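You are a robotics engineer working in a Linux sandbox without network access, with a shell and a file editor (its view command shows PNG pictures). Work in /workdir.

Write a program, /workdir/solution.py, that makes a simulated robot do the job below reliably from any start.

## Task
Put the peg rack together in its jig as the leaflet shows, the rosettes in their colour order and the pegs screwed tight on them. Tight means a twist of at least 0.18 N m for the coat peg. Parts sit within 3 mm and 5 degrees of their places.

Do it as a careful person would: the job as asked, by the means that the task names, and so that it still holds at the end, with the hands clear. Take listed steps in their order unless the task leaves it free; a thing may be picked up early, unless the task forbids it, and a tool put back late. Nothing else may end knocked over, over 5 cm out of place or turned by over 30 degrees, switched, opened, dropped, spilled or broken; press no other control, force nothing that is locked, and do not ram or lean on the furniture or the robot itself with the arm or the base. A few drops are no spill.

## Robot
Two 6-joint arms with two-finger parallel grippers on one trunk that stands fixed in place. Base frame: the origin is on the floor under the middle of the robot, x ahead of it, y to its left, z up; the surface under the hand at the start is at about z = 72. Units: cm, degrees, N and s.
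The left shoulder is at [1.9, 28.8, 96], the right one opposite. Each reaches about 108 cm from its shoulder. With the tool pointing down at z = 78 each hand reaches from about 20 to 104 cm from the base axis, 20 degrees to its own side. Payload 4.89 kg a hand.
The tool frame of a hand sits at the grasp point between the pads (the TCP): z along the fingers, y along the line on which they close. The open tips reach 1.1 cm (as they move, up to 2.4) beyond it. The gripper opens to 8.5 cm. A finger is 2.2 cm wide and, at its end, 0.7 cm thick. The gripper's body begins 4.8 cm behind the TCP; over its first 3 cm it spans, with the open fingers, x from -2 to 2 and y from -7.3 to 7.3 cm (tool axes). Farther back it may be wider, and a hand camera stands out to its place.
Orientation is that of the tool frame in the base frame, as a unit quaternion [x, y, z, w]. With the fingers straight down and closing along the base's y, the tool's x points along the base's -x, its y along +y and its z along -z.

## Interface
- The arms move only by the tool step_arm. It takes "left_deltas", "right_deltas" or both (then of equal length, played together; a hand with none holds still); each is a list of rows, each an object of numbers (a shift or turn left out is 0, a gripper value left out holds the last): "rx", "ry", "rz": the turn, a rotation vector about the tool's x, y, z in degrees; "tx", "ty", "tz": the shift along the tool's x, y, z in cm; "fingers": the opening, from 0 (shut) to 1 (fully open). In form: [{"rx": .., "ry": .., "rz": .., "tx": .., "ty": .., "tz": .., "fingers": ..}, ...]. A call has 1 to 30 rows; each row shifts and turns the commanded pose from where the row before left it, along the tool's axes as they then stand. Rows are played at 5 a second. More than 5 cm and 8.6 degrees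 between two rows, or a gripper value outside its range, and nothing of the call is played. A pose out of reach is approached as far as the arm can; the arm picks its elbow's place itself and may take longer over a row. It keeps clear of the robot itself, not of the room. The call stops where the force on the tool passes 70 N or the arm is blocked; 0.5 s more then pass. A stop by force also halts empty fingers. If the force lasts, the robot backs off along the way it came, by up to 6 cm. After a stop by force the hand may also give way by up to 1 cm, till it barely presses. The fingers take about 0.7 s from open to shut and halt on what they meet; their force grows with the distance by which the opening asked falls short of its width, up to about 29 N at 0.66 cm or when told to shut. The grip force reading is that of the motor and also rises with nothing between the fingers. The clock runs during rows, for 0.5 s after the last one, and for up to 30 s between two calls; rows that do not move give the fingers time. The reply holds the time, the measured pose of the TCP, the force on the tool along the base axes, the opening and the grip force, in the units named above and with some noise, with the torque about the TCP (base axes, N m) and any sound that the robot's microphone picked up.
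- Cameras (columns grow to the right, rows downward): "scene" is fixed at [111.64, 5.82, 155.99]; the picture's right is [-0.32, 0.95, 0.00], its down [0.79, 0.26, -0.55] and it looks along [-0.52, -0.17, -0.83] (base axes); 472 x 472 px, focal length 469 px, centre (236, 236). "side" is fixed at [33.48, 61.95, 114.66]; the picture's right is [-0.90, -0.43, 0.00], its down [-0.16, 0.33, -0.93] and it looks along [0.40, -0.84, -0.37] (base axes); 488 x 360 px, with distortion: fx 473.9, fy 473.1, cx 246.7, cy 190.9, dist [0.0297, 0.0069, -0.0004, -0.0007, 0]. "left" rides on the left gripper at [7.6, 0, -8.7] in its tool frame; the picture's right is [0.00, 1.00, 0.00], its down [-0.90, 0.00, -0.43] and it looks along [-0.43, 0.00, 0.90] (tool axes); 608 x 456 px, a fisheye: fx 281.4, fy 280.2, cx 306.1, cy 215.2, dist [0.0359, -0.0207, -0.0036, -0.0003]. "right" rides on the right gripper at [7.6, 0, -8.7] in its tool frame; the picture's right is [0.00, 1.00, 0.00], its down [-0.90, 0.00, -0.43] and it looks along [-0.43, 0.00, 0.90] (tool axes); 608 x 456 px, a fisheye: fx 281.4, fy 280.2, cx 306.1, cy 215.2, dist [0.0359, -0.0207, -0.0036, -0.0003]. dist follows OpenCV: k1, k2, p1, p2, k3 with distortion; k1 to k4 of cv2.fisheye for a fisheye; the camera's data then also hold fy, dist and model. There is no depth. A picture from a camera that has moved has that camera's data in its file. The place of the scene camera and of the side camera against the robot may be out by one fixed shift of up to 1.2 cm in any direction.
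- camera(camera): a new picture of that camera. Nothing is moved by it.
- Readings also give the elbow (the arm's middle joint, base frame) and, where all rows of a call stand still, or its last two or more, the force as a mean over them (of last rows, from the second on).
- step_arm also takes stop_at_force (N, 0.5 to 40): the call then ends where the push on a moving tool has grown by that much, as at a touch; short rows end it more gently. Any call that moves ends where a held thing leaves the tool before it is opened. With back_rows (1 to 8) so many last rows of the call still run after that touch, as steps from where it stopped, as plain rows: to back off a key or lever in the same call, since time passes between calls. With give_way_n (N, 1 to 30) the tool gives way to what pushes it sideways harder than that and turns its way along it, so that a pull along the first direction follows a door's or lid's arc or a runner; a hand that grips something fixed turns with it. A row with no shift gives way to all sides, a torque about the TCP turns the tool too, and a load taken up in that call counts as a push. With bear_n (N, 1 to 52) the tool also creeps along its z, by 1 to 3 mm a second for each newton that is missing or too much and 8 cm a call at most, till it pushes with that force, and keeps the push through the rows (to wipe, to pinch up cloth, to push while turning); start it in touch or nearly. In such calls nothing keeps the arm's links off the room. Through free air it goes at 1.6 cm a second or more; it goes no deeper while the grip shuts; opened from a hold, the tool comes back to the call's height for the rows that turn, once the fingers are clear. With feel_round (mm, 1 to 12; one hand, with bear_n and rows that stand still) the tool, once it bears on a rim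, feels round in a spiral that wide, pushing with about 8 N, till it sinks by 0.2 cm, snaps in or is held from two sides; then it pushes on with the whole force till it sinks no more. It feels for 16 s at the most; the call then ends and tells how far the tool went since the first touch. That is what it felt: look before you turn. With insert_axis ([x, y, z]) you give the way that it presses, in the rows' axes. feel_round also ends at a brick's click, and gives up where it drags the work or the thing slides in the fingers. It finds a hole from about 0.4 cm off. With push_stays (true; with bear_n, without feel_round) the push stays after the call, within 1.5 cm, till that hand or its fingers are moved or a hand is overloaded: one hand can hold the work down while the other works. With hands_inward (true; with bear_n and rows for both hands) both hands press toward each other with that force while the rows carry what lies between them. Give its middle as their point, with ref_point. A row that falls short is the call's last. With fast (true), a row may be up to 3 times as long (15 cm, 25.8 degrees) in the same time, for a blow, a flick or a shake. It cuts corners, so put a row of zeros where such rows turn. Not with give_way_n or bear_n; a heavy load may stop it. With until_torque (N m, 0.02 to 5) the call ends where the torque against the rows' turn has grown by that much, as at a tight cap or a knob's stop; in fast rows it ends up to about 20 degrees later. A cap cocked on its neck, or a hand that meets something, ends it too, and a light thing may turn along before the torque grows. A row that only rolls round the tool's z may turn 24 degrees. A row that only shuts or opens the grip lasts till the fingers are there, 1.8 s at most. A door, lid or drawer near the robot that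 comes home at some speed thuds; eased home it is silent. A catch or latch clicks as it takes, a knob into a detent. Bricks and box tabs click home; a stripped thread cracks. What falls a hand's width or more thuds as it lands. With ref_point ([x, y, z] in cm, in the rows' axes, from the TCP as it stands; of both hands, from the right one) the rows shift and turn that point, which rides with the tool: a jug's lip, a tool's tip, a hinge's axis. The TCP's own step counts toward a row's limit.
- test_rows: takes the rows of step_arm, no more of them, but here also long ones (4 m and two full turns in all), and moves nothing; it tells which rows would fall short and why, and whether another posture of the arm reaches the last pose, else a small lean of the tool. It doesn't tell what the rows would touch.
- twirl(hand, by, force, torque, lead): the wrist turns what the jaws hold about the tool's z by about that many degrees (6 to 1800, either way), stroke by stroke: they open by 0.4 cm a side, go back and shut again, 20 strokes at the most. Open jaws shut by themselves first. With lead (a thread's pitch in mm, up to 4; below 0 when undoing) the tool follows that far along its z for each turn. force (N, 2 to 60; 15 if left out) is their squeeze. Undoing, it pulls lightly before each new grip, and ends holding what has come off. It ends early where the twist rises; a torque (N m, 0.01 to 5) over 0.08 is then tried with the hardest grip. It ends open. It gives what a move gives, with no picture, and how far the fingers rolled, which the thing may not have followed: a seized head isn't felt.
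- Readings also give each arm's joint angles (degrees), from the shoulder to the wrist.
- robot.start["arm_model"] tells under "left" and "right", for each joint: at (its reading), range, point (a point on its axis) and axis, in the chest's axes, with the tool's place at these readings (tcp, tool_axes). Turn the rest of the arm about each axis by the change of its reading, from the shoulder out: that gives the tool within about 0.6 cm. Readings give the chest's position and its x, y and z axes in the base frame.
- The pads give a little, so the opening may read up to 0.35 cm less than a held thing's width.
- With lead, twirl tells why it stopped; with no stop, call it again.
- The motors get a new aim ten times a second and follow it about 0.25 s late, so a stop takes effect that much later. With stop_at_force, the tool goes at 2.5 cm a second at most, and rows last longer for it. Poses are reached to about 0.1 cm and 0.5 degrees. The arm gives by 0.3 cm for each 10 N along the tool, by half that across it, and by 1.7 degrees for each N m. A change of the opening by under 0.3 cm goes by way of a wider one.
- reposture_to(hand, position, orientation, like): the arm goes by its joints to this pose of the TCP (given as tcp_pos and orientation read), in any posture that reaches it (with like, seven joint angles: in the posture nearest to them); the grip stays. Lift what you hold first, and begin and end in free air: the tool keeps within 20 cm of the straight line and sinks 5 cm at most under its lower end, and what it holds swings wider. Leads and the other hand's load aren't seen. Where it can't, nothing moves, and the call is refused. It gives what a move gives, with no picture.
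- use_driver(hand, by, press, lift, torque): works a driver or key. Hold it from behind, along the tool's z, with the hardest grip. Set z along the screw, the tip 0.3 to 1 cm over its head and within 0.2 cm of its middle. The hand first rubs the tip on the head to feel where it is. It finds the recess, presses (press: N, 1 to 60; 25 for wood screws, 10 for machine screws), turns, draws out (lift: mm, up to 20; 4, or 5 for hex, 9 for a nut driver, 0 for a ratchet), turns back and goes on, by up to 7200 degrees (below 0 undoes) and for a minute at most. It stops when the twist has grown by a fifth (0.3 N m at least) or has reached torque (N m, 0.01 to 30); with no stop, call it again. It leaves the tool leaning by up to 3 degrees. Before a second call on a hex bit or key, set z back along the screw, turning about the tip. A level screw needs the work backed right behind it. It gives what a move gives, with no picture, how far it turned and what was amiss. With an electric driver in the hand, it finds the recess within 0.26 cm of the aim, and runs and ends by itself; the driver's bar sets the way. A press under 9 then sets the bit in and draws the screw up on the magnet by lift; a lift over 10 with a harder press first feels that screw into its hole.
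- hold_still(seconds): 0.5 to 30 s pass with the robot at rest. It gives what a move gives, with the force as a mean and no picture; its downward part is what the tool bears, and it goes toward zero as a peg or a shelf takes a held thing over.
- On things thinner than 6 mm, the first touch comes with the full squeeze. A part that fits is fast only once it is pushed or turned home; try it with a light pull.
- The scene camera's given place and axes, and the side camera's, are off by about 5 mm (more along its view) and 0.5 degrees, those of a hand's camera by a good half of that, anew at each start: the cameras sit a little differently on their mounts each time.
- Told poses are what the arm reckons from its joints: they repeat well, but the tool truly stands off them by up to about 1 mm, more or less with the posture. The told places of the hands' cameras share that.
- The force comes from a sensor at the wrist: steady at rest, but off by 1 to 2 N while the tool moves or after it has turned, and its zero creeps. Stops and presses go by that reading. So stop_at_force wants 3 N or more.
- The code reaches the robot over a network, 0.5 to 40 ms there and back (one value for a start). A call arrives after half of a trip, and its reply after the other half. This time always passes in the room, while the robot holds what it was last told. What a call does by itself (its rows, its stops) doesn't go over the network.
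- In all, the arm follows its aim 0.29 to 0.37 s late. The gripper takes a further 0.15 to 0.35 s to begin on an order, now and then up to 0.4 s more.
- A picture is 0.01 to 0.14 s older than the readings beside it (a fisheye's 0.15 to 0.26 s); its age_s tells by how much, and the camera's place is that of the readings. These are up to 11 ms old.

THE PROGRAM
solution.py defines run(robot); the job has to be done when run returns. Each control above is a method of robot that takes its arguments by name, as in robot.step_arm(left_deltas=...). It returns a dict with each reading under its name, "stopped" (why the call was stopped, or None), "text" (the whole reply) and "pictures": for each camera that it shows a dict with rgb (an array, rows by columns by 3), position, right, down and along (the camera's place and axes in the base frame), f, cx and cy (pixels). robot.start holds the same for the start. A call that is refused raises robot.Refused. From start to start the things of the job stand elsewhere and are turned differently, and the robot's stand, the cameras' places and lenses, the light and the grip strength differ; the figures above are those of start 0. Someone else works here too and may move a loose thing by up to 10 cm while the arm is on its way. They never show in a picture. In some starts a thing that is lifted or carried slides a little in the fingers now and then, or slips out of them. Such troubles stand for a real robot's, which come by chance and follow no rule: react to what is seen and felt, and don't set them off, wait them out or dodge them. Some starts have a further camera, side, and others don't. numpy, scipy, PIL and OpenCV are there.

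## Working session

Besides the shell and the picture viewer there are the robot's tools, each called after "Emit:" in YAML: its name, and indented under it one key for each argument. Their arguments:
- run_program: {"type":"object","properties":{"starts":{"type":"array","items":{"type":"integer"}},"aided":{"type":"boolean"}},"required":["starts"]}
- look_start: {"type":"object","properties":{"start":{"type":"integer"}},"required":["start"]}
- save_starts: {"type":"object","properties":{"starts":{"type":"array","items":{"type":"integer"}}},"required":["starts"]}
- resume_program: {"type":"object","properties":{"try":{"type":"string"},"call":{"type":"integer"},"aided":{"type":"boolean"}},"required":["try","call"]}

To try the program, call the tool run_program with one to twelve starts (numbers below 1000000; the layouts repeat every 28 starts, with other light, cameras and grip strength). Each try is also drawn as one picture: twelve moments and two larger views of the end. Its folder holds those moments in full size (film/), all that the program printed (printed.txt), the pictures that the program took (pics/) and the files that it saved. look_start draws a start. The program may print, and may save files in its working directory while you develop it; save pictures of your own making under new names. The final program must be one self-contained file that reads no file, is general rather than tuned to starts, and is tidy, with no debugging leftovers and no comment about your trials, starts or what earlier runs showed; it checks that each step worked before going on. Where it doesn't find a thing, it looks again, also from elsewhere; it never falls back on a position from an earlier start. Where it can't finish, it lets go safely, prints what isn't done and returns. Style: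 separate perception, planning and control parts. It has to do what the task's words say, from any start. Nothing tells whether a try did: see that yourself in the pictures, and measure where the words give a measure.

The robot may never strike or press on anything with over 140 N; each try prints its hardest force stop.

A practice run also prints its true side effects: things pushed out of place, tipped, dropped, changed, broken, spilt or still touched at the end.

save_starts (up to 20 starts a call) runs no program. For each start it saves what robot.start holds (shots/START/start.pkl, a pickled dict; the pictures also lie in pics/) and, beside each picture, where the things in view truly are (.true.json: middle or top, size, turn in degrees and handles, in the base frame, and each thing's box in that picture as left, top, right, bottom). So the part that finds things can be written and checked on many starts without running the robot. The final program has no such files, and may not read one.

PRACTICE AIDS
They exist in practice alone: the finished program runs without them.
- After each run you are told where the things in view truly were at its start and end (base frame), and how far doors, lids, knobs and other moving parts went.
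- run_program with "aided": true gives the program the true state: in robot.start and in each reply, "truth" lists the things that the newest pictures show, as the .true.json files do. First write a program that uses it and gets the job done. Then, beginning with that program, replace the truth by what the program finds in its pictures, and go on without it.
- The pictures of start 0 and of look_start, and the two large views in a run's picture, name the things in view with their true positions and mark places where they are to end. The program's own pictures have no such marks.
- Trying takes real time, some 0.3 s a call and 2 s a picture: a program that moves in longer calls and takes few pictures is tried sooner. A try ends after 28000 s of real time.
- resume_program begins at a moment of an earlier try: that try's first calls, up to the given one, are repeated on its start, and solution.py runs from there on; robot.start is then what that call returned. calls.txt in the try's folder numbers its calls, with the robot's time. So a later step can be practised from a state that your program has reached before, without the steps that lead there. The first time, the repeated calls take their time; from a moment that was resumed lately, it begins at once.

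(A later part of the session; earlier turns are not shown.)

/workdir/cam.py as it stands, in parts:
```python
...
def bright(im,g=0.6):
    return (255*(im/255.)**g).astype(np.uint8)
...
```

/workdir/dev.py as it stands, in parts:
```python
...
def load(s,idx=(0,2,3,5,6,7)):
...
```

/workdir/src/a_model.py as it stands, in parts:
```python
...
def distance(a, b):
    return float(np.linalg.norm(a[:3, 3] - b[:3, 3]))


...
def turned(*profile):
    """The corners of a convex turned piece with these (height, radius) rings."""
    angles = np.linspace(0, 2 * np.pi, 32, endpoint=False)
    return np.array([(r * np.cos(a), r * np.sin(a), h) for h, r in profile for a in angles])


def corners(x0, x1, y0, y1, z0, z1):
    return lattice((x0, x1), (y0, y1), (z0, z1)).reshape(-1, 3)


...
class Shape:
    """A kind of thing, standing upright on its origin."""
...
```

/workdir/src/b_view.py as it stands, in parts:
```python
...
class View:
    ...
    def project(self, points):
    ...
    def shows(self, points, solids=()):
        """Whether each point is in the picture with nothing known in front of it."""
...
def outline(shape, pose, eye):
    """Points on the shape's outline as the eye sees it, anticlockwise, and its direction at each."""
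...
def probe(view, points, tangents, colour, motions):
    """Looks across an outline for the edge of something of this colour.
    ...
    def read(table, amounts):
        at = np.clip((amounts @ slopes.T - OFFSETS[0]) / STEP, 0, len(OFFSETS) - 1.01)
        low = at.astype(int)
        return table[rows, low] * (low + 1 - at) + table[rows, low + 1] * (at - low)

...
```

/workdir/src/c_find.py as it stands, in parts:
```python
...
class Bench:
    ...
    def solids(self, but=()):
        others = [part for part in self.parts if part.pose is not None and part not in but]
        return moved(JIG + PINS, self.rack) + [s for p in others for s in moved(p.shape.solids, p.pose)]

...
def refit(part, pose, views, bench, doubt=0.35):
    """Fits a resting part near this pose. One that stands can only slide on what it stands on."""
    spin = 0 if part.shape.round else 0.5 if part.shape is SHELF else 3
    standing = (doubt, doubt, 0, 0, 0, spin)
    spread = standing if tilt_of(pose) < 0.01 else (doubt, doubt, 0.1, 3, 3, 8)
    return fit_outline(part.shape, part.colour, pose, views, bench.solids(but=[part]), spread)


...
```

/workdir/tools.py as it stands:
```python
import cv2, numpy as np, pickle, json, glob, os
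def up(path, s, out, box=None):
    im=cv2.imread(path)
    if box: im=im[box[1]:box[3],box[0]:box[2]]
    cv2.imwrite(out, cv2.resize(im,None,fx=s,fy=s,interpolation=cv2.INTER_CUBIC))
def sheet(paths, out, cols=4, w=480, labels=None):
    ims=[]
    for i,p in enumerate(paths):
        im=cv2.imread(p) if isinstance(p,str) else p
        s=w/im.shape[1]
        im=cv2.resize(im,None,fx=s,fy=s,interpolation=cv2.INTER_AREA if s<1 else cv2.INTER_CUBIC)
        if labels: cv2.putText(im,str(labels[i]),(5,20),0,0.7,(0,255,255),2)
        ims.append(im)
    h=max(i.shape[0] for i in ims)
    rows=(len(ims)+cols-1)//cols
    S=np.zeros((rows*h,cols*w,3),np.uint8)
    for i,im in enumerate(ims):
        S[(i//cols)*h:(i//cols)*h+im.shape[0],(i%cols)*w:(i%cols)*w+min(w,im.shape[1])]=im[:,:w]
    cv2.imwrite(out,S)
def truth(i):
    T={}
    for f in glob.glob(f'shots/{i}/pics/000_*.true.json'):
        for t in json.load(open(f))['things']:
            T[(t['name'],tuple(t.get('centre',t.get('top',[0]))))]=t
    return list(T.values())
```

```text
find yellow rosette 0.12 True [ 10.83 -53.84  -1.33] 29.54
find yellow rosette 0.09 True [ 15.6  -53.12  -1.89] 18.48
find yellow rosette 0.09 True [ 15.05 -52.77  -1.4 ] 43.09
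find yellow rosette 0.09 True [ 10.89 -53.87  -1.44] 43.0
find yellow rosette 0.08 True [ 11.74 -50.73  -2.01] 19.92
find yellow rosette 0.08 True [ 11.92 -50.88  -2.26] 19.4
find yellow rosette 0.08 True [ 14.71 -55.55  -2.3 ] 0.0
find yellow rosette 0.08 True [ 10.73 -49.89  -1.49] 36.48
find yellow rosette 0.07 True [ 14.42 -54.14  -1.7 ] 20.88
  == 3.5 [array([0., 0., 0.])]
find blue rosette 0.72 True [-5.03 27.02 -0.4 ] 0.0
find blue rosette 0.02 True [-5.1  23.53 -0.37] 2.43
  == 1.1 [array([-0.02,  0.  ,  0.  ])]
find red rosette 0.71 True [ 0.98 27.01 -0.4 ] 0.0
  == 0.9 [array([-0.01, -0.  ,  0.  ])]
find green rosette 0.71 True [ 6.97 27.02 -0.4 ] 0.0
find green rosette 0.47 True [ 26.89 -53.83  -1.4 ] 35.2
find green rosette 0.39 True [ 28.04 -53.09  -1.88] 22.15
find green rosette 0.26 True [ 28.1  -51.33  -1.46] 50.72
find green rosette 0.24 True [ 28.63 -55.56  -2.3 ] 0.0
find green rosette 0.22 True [  8.13 -50.23  -0.85] 80.69
find green rosette 0.22 True [  7.83 -50.09  -1.34] 78.5
find green rosette 0.22 True [ 28.16 -55.75  -1.67] 20.42
find green rosette 0.21 True [ 28.4  -55.98  -1.65] 21.64
find green rosette 0.21 True [ 28.57 -50.63  -0.74] 49.67
find green rosette 0.2 True [ 28.99 -51.74  -1.74] 23.98
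find green rosette 0.2 True [ 12.97 -47.47  -2.29] 9.66
find green rosette 0.2 True [ 27.26 -54.26  -0.76] 43.37
find green rosette 0.18 True [ 14.12 -46.24  -0.92] 76.35
find green rosette 0.17 True [  9.17 -49.51  -2.17] 11.38
find green rosette 0.08 True [ 29.68 -52.34  -1.57] 18.65
find green rosette 0.07 True [ 30.36 -52.45  -2.  ] 20.87
find green rosette 0.03 True [  9.27 -45.23  -1.45] 45.49
find green rosette 0.03 True [ 27.   -50.29  -0.89] 81.21
find green rosette 0.02 True [ 6.95 29.21  0.5 ] 21.64
find green rosette 0.01 True [ 26.52 -47.98  -1.07] 80.38
  == 2.7 [array([-0.01,  0.01,  0.  ])]
22 left [ 0.2  -0.08  0.49 -0.14  0.28  0.09] [-0.   -0.05  0.    0.    0.   -0.14] 0.61
22 right [-0.04  0.24 -0.79  0.28  0.03 -0.02] [ 0.06 -0.09  0.    0.    0.   -0.04] 0.58
shelf 0.5126485949942814 [ 9.86  0.02 -1.8   0.    0.    0.08]
find bracket 0.49 True [-12.03   9.05   1.8 ] 0.0
find bracket 0.46 True [-12.04  -0.02   1.8 ] 0.0
find bracket 0.42 True [-11.98  -9.05   1.8 ] 0.0
find bracket 0.26 True [12.9  47.27  0.2 ] 75.63
find bracket 0.22 True [ 8.62 47.21  0.17] 68.89
find bracket 0.19 True [10.62 48.16 -0.65] 70.93
find bracket 0.18 True [13.65 48.17 -0.59] 63.55
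find bracket 0.16 True [ 8.25 46.88  0.9 ] 0.0
find bracket 0.16 True [ 9.53 48.07 -0.6 ] 67.16
find bracket 0.16 True [ 8.28 40.92  0.26] 60.89
find bracket 0.16 True [13.17 47.58  0.28] 69.03
find bracket 0.14 True [ 7.99 46.99  0.97] 7.64
find bracket 0.12 True [ 8.41 41.41 -0.48] 62.15
find bracket 0.09 True [ 7.82 40.81  0.9 ] 0.0
find bracket 0.09 True [ 9.75 41.68 -0.76] 67.62
find bracket 0.09 True [15.03 40.69 -0.14] 66.55
find bracket 0.08 True [15.03 41.13 -0.42] 65.78
  == 6.8 [array([ 0.03, -0.1 ,  0.  ]), array([-0.02, -0.07,  0.  ]), array([ 0.01, -0.  ,  0.  ])]
find peg 0.55 True [ 15.73 -18.7    0.1 ] 0.0
find peg 0.49 True [  2.19 -30.57   1.  ] 0.0
find peg 0.4 True [-12.62 -22.38   1.  ] 0.0
find peg 0.36 True [-10.04 -27.87   1.  ] 0.0
find peg 0.21 True [13.47 48.31 -0.61] 81.94
find peg 0.17 True [13.77 46.29 -0.65] 99.78
find peg 0.15 True [13.67 48.42 -0.1 ] 109.94
find peg 0.13 True [14.89 40.23 -0.95] 96.35
find peg 0.13 True [17.25 40.1  -1.64] 75.25
find peg 0.12 True [15.27 39.83 -1.27] 80.66
find peg 0.11 True [16.13 47.09 -0.87] 92.7
find peg 0.1 True [ 6.6  37.13  0.56] 7.89
find peg 0.1 True [14.69 38.65 -1.03] 85.65
find peg 0.09 True [17.53 40.15 -1.01] 94.85
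find peg 0.09 True [ 8.49 40.21 -1.3 ] 71.73
find peg 0.08 True [ 8.49 39.14 -1.84] 83.68
find peg 0.08 True [ 8.61 39.29 -1.49] 100.58
find peg 0.07 True [17.39 38.17 -1.51] 80.57
find peg 0.07 True [11.26 38.78 -1.44] 82.09
find peg 0.06 True [ 7.3 41.9 -1.1] 100.89
find peg 0.06 True [13.87 37.56 -1.1 ] 100.0
  == 6.3 [array([-0.06, -0.02,  0.  ]), array([-0.03, -0.03,  0.  ]), array([-0.03, -0.04,  0.  ]), array([ 0.02, -0.09,  0.  ])]
find yellow rosette 0.66 True [-10.98  27.02  -0.4 ] 0.0
find yellow rosette 0.21 True [ 16.62 -53.14  -1.22] 51.82
find yellow rosette 0.19 True [ 5.13 12.77  0.4 ] 0.0
find yellow rosette 0.18 True [ 11.47 -53.97  -1.16] 34.2
find yellow rosette 0.18 True [ 12.79 -55.26  -2.04] 15.93
find yellow rosette 0.16 True [ 15.53 -49.64  -1.51] 46.29
find yellow rosette 0.16 True [ 11.98 -54.37  -0.72] 64.41
find yellow rosette 0.16 True [ 16.08 -49.8   -1.04] 67.17
find yellow rosette 0.16 True [ 15.63 -49.2   -1.06] 83.54
find yellow rosette 0.16 True [ 12.92 -55.65  -1.83] 18.71
find yellow rosette 0.14 True [ 16.09 -53.4   -1.5 ] 21.97
find yellow rosette 0.14 True [  9.87 -52.2   -0.57] 48.04
find yellow rosette 0.1 True [ 16.02 -54.36  -2.3 ] 0.0
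find yellow rosette 0.09 True [ 13.27 -49.73  -1.85] 23.25
find yellow rosette 0.09 True [ 12.58 -49.87  -1.86] 24.43
find yellow rosette 0.09 True [ 11.4  -54.05  -1.35] 53.9
find yellow rosette 0.09 True [ 12.14 -48.8   -1.47] 35.63
find yellow rosette 0.08 True [ 14.23 -53.55  -1.19] 47.48
find yellow rosette 0.06 True [ 13.28 -50.95  -2.3 ] 0.0
find yellow rosette 0.02 True [ 13.71 -52.4   -1.85] 20.28
  == 3.4 [array([ 0.09, -0.04,  0.  ])]
find blue rosette 0.71 True [-5.01 27.03 -0.4 ] 0.0
  == 1.0 [array([ 0.06, -0.04,  0.  ])]
find red rosette 0.72 True [ 1.01 27.02 -0.4 ] 0.0
  == 1.1 [array([ 0.08, -0.05,  0.  ])]
find green rosette 0.72 True [ 7.01 27.01 -0.4 ] 0.0
find green rosette 0.63 True [ 26.6  -53.65  -0.95] 56.88
find green rosette 0.59 True [ 26.83 -53.11  -1.16] 37.4
find green rosette 0.58 True [ 26.85 -55.83  -1.32] 53.88
find green rosette 0.55 True [ 27.68 -55.62  -1.44] 29.31
find green rosette 0.53 True [ 27.38 -53.4   -1.41] 26.36
find green rosette 0.28 True [ 11.98 -46.24  -1.8 ] 41.92
find green rosette 0.24 True [  7.79 -49.59  -1.01] 78.36
find green rosette 0.18 True [ 13.76 -46.04  -0.92] 76.68
find green rosette 0.16 True [  9.03 -49.44  -2.14] 19.44
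find green rosette 0.15 True [ 12.94 -47.45  -2.3 ] 0.0
find green rosette 0.15 True [ 13.18 -47.46  -1.91] 22.09
find green rosette 0.03 True [  6.75 -50.45  -2.3 ] 0.0
find green rosette 0.02 True [ 6.88 29.22  0.5 ] 20.62
find green rosette 0.01 True [ 25.07 -51.49  -1.03] 79.1
find green rosette 0.01 True [ 24.93 -51.03  -1.1 ] 80.69
find green rosette 0.01 True [ 26.47 -56.13  -2.3 ] 0.0
find green rosette None True [ 29.   -50.5   -1.87] 20.0
find green rosette None True [ 29.5  -50.5   -1.87] 20.0
find green rosette None True [ 29.   -50.    -1.42] 45.0
find green rosette None True [ 29.   -52.5   -1.87] 20.0
find green rosette None True [ 28.5  -48.    -1.42] 45.0
  == 2.7 [array([ 0.08, -0.07,  0.  ])]
48 left [ 0.1  -0.04  0.3  -0.04 -0.    0.19] [ 0.04 -0.01  0.    0.    0.   -0.08] 0.6
48 right [-0.03  0.32 -0.01 -0.08  0.3  -0.25] [-0.03  0.01  0.    0.    0.    0.08] 0.59
shelf 0.49281044083700243 [ 9.86  0.   -1.8   0.    0.   -0.02]
find bracket 0.42 True [-11.97   9.     1.8 ] 0.0
find bracket 0.41 True [-12.02  -9.     1.8 ] 0.0
find bracket 0.37 True [-12.03  -0.07   1.8 ] 0.0
find bracket 0.18 True [11.84 47.62 -0.39] 65.85
find bracket 0.15 True [  4.8  -34.1    1.61] 3.64
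find bracket 0.15 True [  7.79 -27.92   1.43] 7.26
find bracket 0.14 True [ 8.59 46.86  0.63] 10.74
find bracket 0.12 True [  8.06 -27.36   1.38] 2.59
find bracket 0.11 True [11.59 47.98 -0.56] 66.84
find bracket 0.11 True [ 9.39 47.87 -0.48] 65.02
find bracket 0.1 True [11.47 46.71  0.97] 11.5
find bracket 0.05 True [ 7.77 45.56  0.9 ] 0.0
  == 6.7 [array([-0.02, -0.07,  0.  ]), array([-0.02, -0.  ,  0.  ]), array([0.03, 0.  , 0.  ])]
find peg 0.66 True [  5.11 -34.74  -1.39] 82.55
find peg 0.45 True [-13.08 -17.48   1.  ] 0.0
find peg 0.35 True [-11.37 -23.59   1.  ] 0.0
find peg 0.19 True [16.54 40.1  -1.39] 78.6
find peg 0.18 True [  7.27 -26.92   0.96] 173.33
find peg 0.17 True [13.66 46.93 -0.85] 92.54
find peg 0.16 True [ 8.65 47.15 -0.85] 55.08
find peg 0.16 True [17.02 39.93 -1.38] 71.3
find peg 0.15 True [ 7.07 40.22 -0.69] 107.87
find peg 0.12 True [14.81 40.01 -1.28] 76.39
find peg 0.12 True [ 8.94 43.04 -1.67] 77.13
find peg 0.12 True [ 8.36 42.87 -1.51] 68.35
find peg 0.1 True [ 6.98 39.14 -0.75] 67.13
find peg 0.1 True [ 8.26 40.32 -1.6 ] 63.23
find peg 0.09 True [ 8.54 39.29 -1.94] 84.32
find peg 0.08 True [15.04 38.45 -0.82] 102.1
find peg 0.07 True [ 8.08 37.93 -1.31] 103.32
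find peg 0.05 True [ 9.79 47.03 -1.29] 102.87
  == 6.5 [None, array([-0.07,  0.01,  0.  ]), array([-0.07,  0.03,  0.  ]), array([0.01, 0.06, 0.11])]
find yellow rosette 0.71 True [-10.97  27.01  -0.4 ] 0.0
find yellow rosette 0.25 True [ 16.35 -50.79  -1.44] 87.51
find yellow rosette 0.25 True [ 13.09 -55.96  -1.53] 52.72
find yellow rosette 0.18 True [ 10.08 -52.79  -0.71] 50.09
find yellow rosette 0.18 True [ 10.82 -53.86  -1.27] 51.64
find yellow rosette 0.17 True [ 16.14 -50.15  -1.1 ] 62.8
find yellow rosette 0.16 True [ 15.58 -49.51  -0.91] 66.2
find yellow rosette 0.15 True [ 12.63 -54.94  -1.67] 16.91
find yellow rosette 0.14 True [ 13.7  -48.59  -1.33] 39.51
find yellow rosette 0.13 True [ 14.3  -55.92  -1.77] 22.02
find yellow rosette 0.12 True [ 15.63 -51.77  -1.29] 42.37
find yellow rosette 0.11 True [-4.66 16.4   0.4 ] 0.0
find yellow rosette 0.11 True [ 16.53 -52.81  -2.3 ] 0.0
find yellow rosette 0.11 True [  9.64 -51.4   -1.04] 42.61
find yellow rosette 0.09 True [ 12.01 -50.35  -1.92] 20.28
find yellow rosette 0.08 True [ 15.19 -53.41  -1.68] 21.59
find yellow rosette 0.08 True [ 15.43 -54.88  -2.3 ] 0.0
find yellow rosette 0.08 True [ 11.1  -51.3   -1.97] 23.74
find yellow rosette 0.07 True [ 14.82 -53.38  -1.46] 45.36
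find yellow rosette 0.06 True [ 12.97 -51.05  -2.3 ] 0.0
find yellow rosette 0.06 True [ 12.99 -49.44  -1.68] 41.21
  == 3.2 [array([0.03, 0.01, 0.  ])]
find blue rosette 0.71 True [-4.98 27.01 -0.4 ] 0.0
  == 0.9 [array([0.03, 0.01, 0.  ])]
find red rosette 0.72 True [ 1.06 26.99 -0.4 ] 0.0
  == 1.0 [array([ 0.06, -0.01,  0.  ])]
find green rosette 0.72 True [ 7.05 27.   -0.4 ] 0.0
find green rosette 0.6 True [ 26.87 -53.57  -1.12] 57.98
find green rosette 0.57 True [ 27.45 -53.96  -1.36] 25.87
find green rosette 0.57 True [ 26.64 -53.69  -0.88] 38.55
find green rosette 0.5 True [ 26.84 -55.88  -1.28] 54.57
find green rosette 0.35 True [ 28.55 -55.99  -1.54] 20.02
find green rosette 0.24 True [  8.34 -48.03  -1.15] 77.81
find green rosette 0.2 True [ 13.62 -46.09  -1.05] 78.01
find green rosette 0.02 True [ 6.82 29.18  0.49] 20.67
find green rosette 0.01 True [ 24.95 -51.01  -1.1 ] 80.07
find green rosette 0.01 True [ 25.48 -51.32  -1.54] 45.9
find green rosette 0.01 True [ 25.99 -55.99  -2.3 ] 0.0
find green rosette 0.01 True [ 24.95 -51.57  -1.06] 79.59
find green rosette 0.0 True [ 27.97 -49.99  -1.44] 44.94
find green rosette None True [ 28.85 -51.32  -1.48] 26.49
find green rosette None True [ 30.5  -52.5   -1.87] 20.0
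find green rosette None True [ 28.33 -50.37  -1.01] 37.45
find green rosette None True [ 29.5  -52.    -1.87] 20.0
find green rosette None True [ 30.5  -52.5   -1.87] 20.0
find green rosette None True [ 28.   -48.    -1.07] 80.0
  == 2.3 [array([ 0.05, -0.  ,  0.  ])]
54 left [-0.04 -0.12 -0.33 -0.03  0.2   0.26] [-0.07 -0.03  0.    0.    0.   -0.17] 0.59
54 right [ 0.38 -0.17  0.2  -0.01 -0.16 -0.  ] [ 0.06 -0.07  0.    0.    0.   -0.04] 0.55
shelf 0.47710789582235946 [ 9.84 -0.06 -1.8   0.    0.    0.26]
find bracket 0.41 True [-12.09   9.02   1.8 ] 0.0
find bracket 0.4 True [-11.92  -9.05   1.8 ] 0.0
find bracket 0.35 True [-12.06  -0.05   1.8 ] 0.0
find bracket 0.17 True [10.43 47.98 -0.59] 70.05
find bracket 0.16 True [ 10.05 -25.43   1.46] 9.16
find bracket 0.13 True [13.44 45.48  0.9 ] 0.0
find bracket 0.13 True [  9.71 -25.69   1.66] 9.24
find bracket 0.13 True [13.44 45.46  0.9 ] 0.0
find bracket 0.12 True [ -4.26 -30.66   1.8 ] 0.0
find bracket 0.12 True [ -4.63 -30.76   1.8 ] 0.0
find bracket 0.12 True [ -3.56 -30.09   1.8 ] 0.0
find bracket 0.11 True [  2.74 -34.19   0.9 ] 0.0
find bracket 0.11 True [11.25 46.82  1.01] 10.27
find bracket 0.1 True [ 8.28 46.8   0.9 ] 0.0
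find bracket 0.07 True [ -5.01 -28.48   1.8 ] 0.0
  == 6.9 [array([-0.07, -0.08,  0.  ]), array([ 0.05, -0.08,  0.  ]), array([-0.08, -0.01,  0.  ])]
find peg 0.62 True [  2.79 -34.07  -1.11] 95.43
find peg 0.49 True [ -4.46 -29.71   1.  ] 0.0
find peg 0.47 True [  8.97 -24.69   1.  ] 0.0
find peg 0.47 True [-16.45 -21.09   0.1 ] 0.0
find peg 0.17 True [13.55 47.13 -0.83] 93.43
find peg 0.13 True [13.86 46.59 -1.42] 81.45
find peg 0.12 True [14.92 39.69 -1.09] 81.45
find peg 0.12 True [14.68 39.94 -1.31] 74.11
find peg 0.11 True [ 6.67 37.    0.61] 7.07
find peg 0.09 True [ 7.38 40.03 -1.07] 94.89
find peg 0.09 True [ 6.73 38.43 -0.19] 120.7
find peg 0.09 True [ 8.14 40.29 -1.55] 61.67
find peg 0.09 True [ 9.42 37.08 -0.83] 99.32
find peg 0.07 True [10.41 38.51 -1.36] 76.2
find peg 0.06 True [10.05 36.9  -1.46] 86.34
find peg 0.06 True [12.56 37.45 -1.18] 93.15
find peg 0.05 True [13.02 36.84 -1.29] 78.1
  == 6.8 [array([ 0.  , -0.01,  0.  ]), array([ 0.02, -0.05,  0.  ]), array([-0.02, -0.05,  0.  ]), array([ 0.02, -0.03,  0.09])]
find yellow rosette 0.65 True [-11.04  27.    -0.38] 9.02
find yellow rosette 0.21 True [ 16.26 -50.71  -1.27] 87.91
find yellow rosette 0.18 True [ 11.94 -54.04  -1.02] 36.86
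find yellow rosette 0.17 True [ 12.22 -53.94  -0.86] 43.13
find yellow rosette 0.17 True [ 13.34 -56.03  -2.03] 17.77
find yellow rosette 0.15 True [ 14.7  -48.82  -0.57] 38.29
find yellow rosette 0.14 True [ 12.85 -54.87  -1.62] 20.27
find yellow rosette 0.13 True [ 16.18 -50.09  -0.98] 66.25
find yellow rosette 0.13 True [-4.75 16.45  0.4 ] 0.0
find yellow rosette 0.1 True [ 15.46 -52.64  -1.47] 43.18
find yellow rosette 0.09 True [ 14.78 -55.77  -2.3 ] 0.0
find yellow rosette 0.08 True [ 15.03 -53.69  -1.59] 17.72
find yellow rosette 0.08 True [ 11.08 -53.97  -1.33] 39.34
find yellow rosette 0.08 True [ 11.03 -50.66  -1.81] 36.79
find yellow rosette 0.07 True [ 11.21 -49.76  -1.51] 35.55
find yellow rosette 0.07 True [ 14.36 -53.67  -1.31] 44.58
find yellow rosette 0.07 True [ 15.74 -50.51  -1.66] 23.18
find yellow rosette 0.04 True [ 11.64 -51.15  -1.56] 24.58
find yellow rosette 0.02 True [-10.91  29.24  -0.21] 13.57
  == 3.6 [array([-0.  , -0.04,  0.02])]
find blue rosette 0.73 True [-5.06 26.99 -0.4 ] 0.0
  == 1.1 [array([-0.02, -0.05,  0.  ])]
find red rosette 0.7 True [ 0.95 26.98 -0.4 ] 0.0
find red rosette 0.02 True [ 1.06 29.18  0.42] 19.2
  == 1.0 [array([-0.01, -0.07,  0.  ])]
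find green rosette 0.69 True [ 6.92 26.99 -0.4 ] 0.0
find green rosette 0.56 True [ 29.93 -56.    -1.1 ] 35.51
find green rosette 0.44 True [ 27.42 -54.06  -1.79] 33.6
find green rosette 0.44 True [ 26.75 -53.96  -1.1 ] 38.33
find green rosette 0.43 True [ 26.66 -52.93  -0.92] 53.37
find green rosette 0.43 True [ 27.14 -54.89  -1.51] 41.21
find green rosette 0.36 True [ 29.05 -53.85  -2.3 ] 0.0
find green rosette 0.26 True [ 28.56 -55.86  -1.95] 23.56
find green rosette 0.26 True [ 28.58 -53.07  -1.23] 17.13
find green rosette 0.23 True [ 12.77 -47.09  -2.18] 23.26
find green rosette 0.23 True [  7.83 -49.79  -0.94] 80.1
find green rosette 0.22 True [  9.61 -48.52  -2.25] 16.66
find green rosette 0.2 True [ 10.42 -47.66  -2.24] 9.06
find green rosette 0.2 True [ 28.66 -56.03  -1.76] 21.96
find green rosette 0.2 True [ 11.64 -47.15  -2.19] 9.03
find green rosette 0.18 True [ 14.15 -46.29  -1.02] 77.81
find green rosette 0.15 True [  9.29 -49.98  -2.36] 8.68
find green rosette 0.15 True [ 28.7  -50.55  -0.81] 47.51
find green rosette 0.09 True [ 29.96 -51.92  -1.62] 22.01
find green rosette 0.03 True [ 27.29 -48.26  -1.07] 80.99
find green rosette 0.02 True [ 6.94 29.23  0.45] 19.6
find green rosette 0.02 True [ 28.03 -50.47  -1.07] 80.37
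find green rosette 0.02 True [ 27.84 -49.85  -1.31] 41.47
  == 3.0 [array([-0.04, -0.07,  0.  ])]
51 left [-0.02  0.09 -0.4   0.12  0.41 -0.06] [-0.04 -0.12  0.    0.    0.    0.01] 0.59
51 right [ 0.13 -0.02  0.09 -0.4   0.12 -0.21] [-0.05 -0.08  0.    0.    0.   -0.01] 0.61
shelf 0.543716208877427 [ 9.85 -0.02 -1.8   0.    0.    0.05]
find bracket 0.45 True [-12.02   8.97   1.8 ] 0.0
find bracket 0.43 True [-12.02  -0.06   1.8 ] 0.0
find bracket 0.41 True [-11.99  -8.99   1.8 ] 0.0
find bracket 0.2 True [ 7.91 48.03 -0.12] 61.36
find bracket 0.18 True [11.67 47.94 -0.59] 66.14
find bracket 0.17 True [ 8.22 46.74  0.9 ] 0.0
find bracket 0.17 True [13.62 47.7  -0.33] 67.17
find bracket 0.17 True [11.45 48.02 -0.71] 64.91
find bracket 0.16 True [10.31 48.34 -0.51] 62.44
find bracket 0.16 True [12.7  46.61  1.32] 4.25
find bracket 0.15 True [14.54 48.02 -0.63] 62.04
find bracket 0.12 True [13.94 46.29  1.02] 14.48
find bracket 0.07 True [14.3  46.36  1.32] 1.64
find bracket 0.06 True [ 7.85 46.97  0.9 ] 0.0
  == 7.2 [array([-0.04, -0.09,  0.  ]), array([-0.07, -0.15,  0.  ]), array([-0.07, -0.13,  0.  ])]
find peg 0.68 True [  6.48 -38.38   0.1 ] 0.0
find peg 0.58 True [-11.95 -32.94   0.1 ] 0.0
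find peg 0.42 True [-13.74 -26.15   1.  ] 0.0
find peg 0.36 True [ -9.05 -15.25   1.  ] 0.0
find peg 0.28 True [ 8.95 48.99 -1.21] 66.29
find peg 0.21 True [ 9.04 49.16 -0.58] 89.67
find peg 0.19 True [13.43 46.97 -0.71] 91.21
find peg 0.18 True [ 9.06 49.09 -0.14] 104.11
find peg 0.17 True [16.67 40.55 -1.66] 70.65
find peg 0.16 True [17.   39.89 -1.46] 72.01
find peg 0.14 True [ 7.07 40.16 -0.93] 100.23
find peg 0.14 True [ 8.83 42.28 -0.98] 76.34
find peg 0.13 True [14.74 39.64 -0.69] 89.09
find peg 0.13 True [14.9  39.77 -1.19] 77.9
find peg 0.13 True [16.04 46.99 -0.76] 93.21
find peg 0.1 True [ 8.24 40.69 -1.47] 56.59
find peg 0.09 True [17.3  39.96 -0.98] 91.0
find peg 0.09 True [17.29 36.59 -0.94] 99.11
find peg 0.09 True [17.32 36.64 -1.23] 88.15
find peg 0.07 True [14.56 40.9  -0.67] 74.0
find peg 0.04 True [13.42 46.65 -0.88] 116.53
  == 6.8 [array([-0.09, -0.05,  0.  ]), array([-0.08, -0.05,  0.  ]), array([-0.09, -0.03,  0.  ]), array([-0.06, -0.08,  0.  ])]
find yellow rosette 0.64 True [-11.    26.97  -0.4 ] 0.0
find yellow rosette 0.2 True [ 16.07 -54.03  -1.24] 48.09
find yellow rosette 0.16 True [ 12.14 -54.22  -1.17] 39.34
find yellow rosette 0.16 True [ 12.2  -53.94  -0.92] 44.14
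find yellow rosette 0.16 True [ 15.54 -50.32  -1.12] 42.55
find yellow rosette 0.15 True [ 16.14 -50.21  -1.09] 61.73
find yellow rosette 0.14 True [ 13.28 -56.16  -2.1 ] 21.18
find yellow rosette 0.13 True [ 12.78 -54.71  -1.55] 22.28
find yellow rosette 0.12 True [-4.75 16.45  0.4 ] 0.0
find yellow rosette 0.1 True [ 11.02 -53.94  -1.37] 39.85
find yellow rosette 0.08 True [ 15.5  -53.33  -1.79] 16.64
find yellow rosette 0.08 True [ 15.01 -53.77  -1.64] 15.24
find yellow rosette 0.08 True [ 15.41 -51.52  -1.11] 45.87
find yellow rosette 0.07 True [ 11.6  -51.04  -2.25] 21.56
find yellow rosette 0.06 True [ 12.54 -50.72  -2.05] 13.46
  == 3.6 [array([-0.04, -0.12,  0.  ])]
find blue rosette 0.73 True [-5.01 26.98 -0.4 ] 0.0
  == 1.0 [array([-0.05, -0.12,  0.  ])]
find red rosette 0.7 True [ 1.   26.97 -0.4 ] 0.0
find red rosette 0.02 True [-1.08 24.27 -0.16] 19.44
  == 1.1 [array([-0.04, -0.13,  0.  ])]
find green rosette 0.71 True [ 6.98 26.98 -0.4 ] 0.0
find green rosette 0.48 True [ 27.04 -54.79  -1.47] 41.56
find green rosette 0.46 True [ 26.94 -53.9   -1.36] 36.03
find green rosette 0.37 True [ 28.09 -52.99  -1.93] 27.22
find green rosette 0.25 True [ 27.86 -52.24  -1.35] 33.17
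find green rosette 0.22 True [ 12.79 -47.32  -2.29] 13.54
find green rosette 0.21 True [ 13.84 -46.06  -0.87] 75.76
find green rosette 0.2 True [  7.78 -49.55  -1.25] 75.11
find green rosette 0.18 True [ 28.97 -51.8   -1.73] 25.96
find green rosette 0.12 True [ 30.2  -52.28  -1.89] 26.22
find green rosette 0.07 True [ 26.39 -56.02  -1.93] 20.99
find green rosette 0.05 True [ 30.49 -52.06  -1.84] 19.63
find green rosette 0.05 True [ 26.49 -56.15  -2.13] 17.23
find green rosette 0.02 True [ 27.46 -49.8   -1.27] 42.2
find green rosette 0.02 True [ 26.99 -50.26  -0.91] 81.88
find green rosette 0.02 True [ 27.92 -50.68  -1.36] 45.42
find green rosette None True [ 27.5  -48.    -1.07] 80.0
  == 2.7 [array([-0.06, -0.12,  0.  ])]
```

```bash
cd /workdir && cat >> dev.py <<'EOF'
def crop(v,part,b,pose=None,size=250,half=None,solids=None):
    pose=part.pose if pose is None else pose
    P,T=outline(part.shape,pose,v.pose[:3,3]); ok=v.shows(P,b.solids(but=[part]) if solids is None else solids)
    if ok.sum()<25: return None
    uv=v.project(P); c=(uv.min(0)+uv.max(0))/2; h=half or (uv.max(0)-uv.min(0)).max()/2+8; s=size/2/h
    im=cv2.warpAffine(bright(v.rgb,.8),np.array([[s,0,size/2-s*c[0]],[0,s,size/2-s*c[1]]]),(size,size),flags=cv2.INTER_CUBIC)
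    sup=probe(v,P,T,part.colour,[np.eye(4)])[1][:,len(OFFSETS)//2]
    for u,k,o in zip(uv,sup,ok):
        cv2.circle(im,tuple(np.int32(((u-c)*s+size/2)*16)),14,(0,0,0) if not o else (0,255,0) if k>.35 else (0,80,255) if k>.15 else (255,0,0),-1,cv2.LINE_AA,4)
    return im[...,::-1].copy()
EOF
cat > t_o.py <<'EOF'
exec(open('dev.py').read())
ims=[]
for s in (22,48):
    b,V,T=load(s); b.parts=T
    for p in [p for p in T if p.shape is PEG][:3]+[p for p in T if p.shape is BRACKET][:1]:
        p.pose,sup=refit(p,p.pose,V,b)
        c=[crop(v,p,b) for v in sorted(V,key=lambda v:distance(v.pose,p.pose))]; c=[x for x in c if x is not None][:4]; ims+=c
sheet(ims,'tmp/a.png',8,250)
EOF
python3 t_o.py >/dev/null
```

```text
(no output)
```

View /workdir/tmp/a.png

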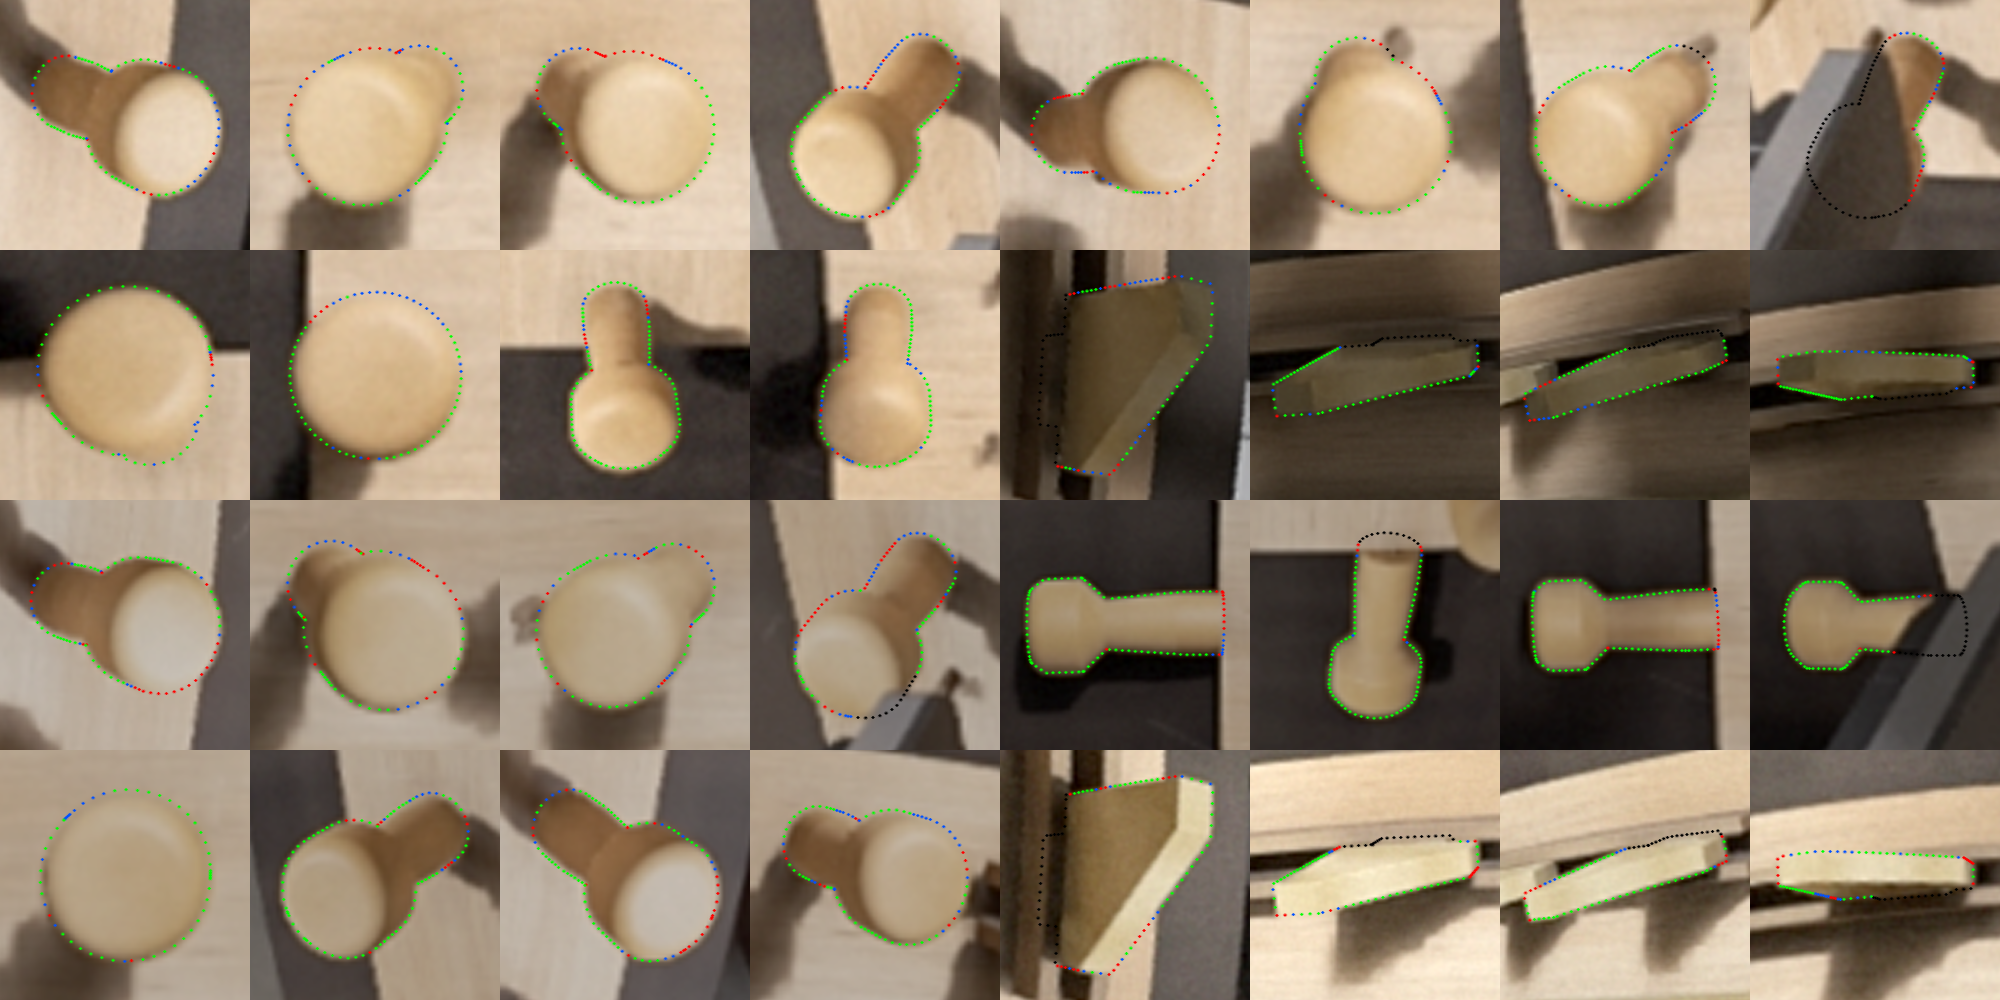

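```bash
cd /workdir && cat > t_o2.py <<'EOF'
exec(open('dev.py').read())
import io,contextlib
data={PEG:[],BRACKET:[]}
for s in (5,12,22,48,54,51):
    with contextlib.redirect_stdout(io.StringIO()): b,V,T=load(s)
    b.parts=T
    for p in T:
        if p.shape in data:
            vs=sorted(V,key=lambda v:distance(v.pose,p.pose))[:4]
            p.pose,sup=refit(p,p.pose,vs,b)
            near=[x for x in b.solids(but=[p]) if x.gap(p.middle)<6]
            data[p.shape]+=[(v,p,near) for v in vs]
def score(shape,D):
    tot=[]
    for v,p,near in D:
        P,T=outline(shape,p.pose,v.pose[:3,3]); ok=v.shows(P,near)
        if ok.sum()>25: tot.append(probe(v,P[ok],T[ok],p.colour,[np.eye(4)])[1][:,len(OFFSETS)//2])
    return np.concatenate(tot).mean()
OFFSETS=np.arange(-5,5.5,.5)
def peg(x): return Shape('',[turned((0,x[0]),(x[1],x[2]),(x[3],x[4])),turned((x[3],x[4]),(x[5],x[6]),(x[7],x[6]),(x[9],x[8]))],[])
def br(x): return Shape('',[corners(*BRACKET_TAB),np.array([(a,y,z) for a,z in ((-x[0],1.4),(x[0],1.4),(x[0],x[1]),(x[2],x[1]),(-x[0],x[3])) for y in (-x[4],x[4])])],[])
for f,x,D in ((peg,[.95,1,.95,3.4,.75,4.1,1.4,5.2,1.1,5.6],data[PEG]),(br,[2.4,7.2,1.1,3,.45],data[BRACKET])):
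    x=np.array(x); best=score(f(x),D); print(best)
    for st in (.1,.05,.025):
        for i in range(len(x)):
            for sg in (1,-1):
                while True:
                    y=x.copy();y[i]+=sg*st; sc=score(f(y),D)
                    if sc>best+3e-4: x,best=y,sc
                    else: break
    print(best,x)
EOF
python3 t_o2.py
python3 -c "
from tools import *
D=pickle.load(open('runs/004_start0/shots.pkl','rb'))
print([(p.get('tcp'),p.get('quat')) for p in D[:7]], D[0].keys())
print([t for t in truth(0) if 'leaf' in t['name']])
sheet([np.ascontiguousarray(p['rgb'][::-1,::-1,::-1]) for p in D[:6]],'tmp/b.png',3,660,list(range(7)))"
```

```text
0.496680654477834
0.5171722483746892 [0.88 1.   0.85 3.38 0.85 4.1  1.4  5.2  1.23 5.55]
0.4443962957155044
0.4617073774568032 [2.38 7.2  1.15 2.85 0.45]
[(None, None), (None, None), (None, None), (None, None), (None, None), (None, None), (None, None)] dict_keys(['position', 'right', 'down', 'along', 'f', 'cx', 'cy', 'fy', 'dist', 'model', 'age_s', 'rgb'])
[]
```

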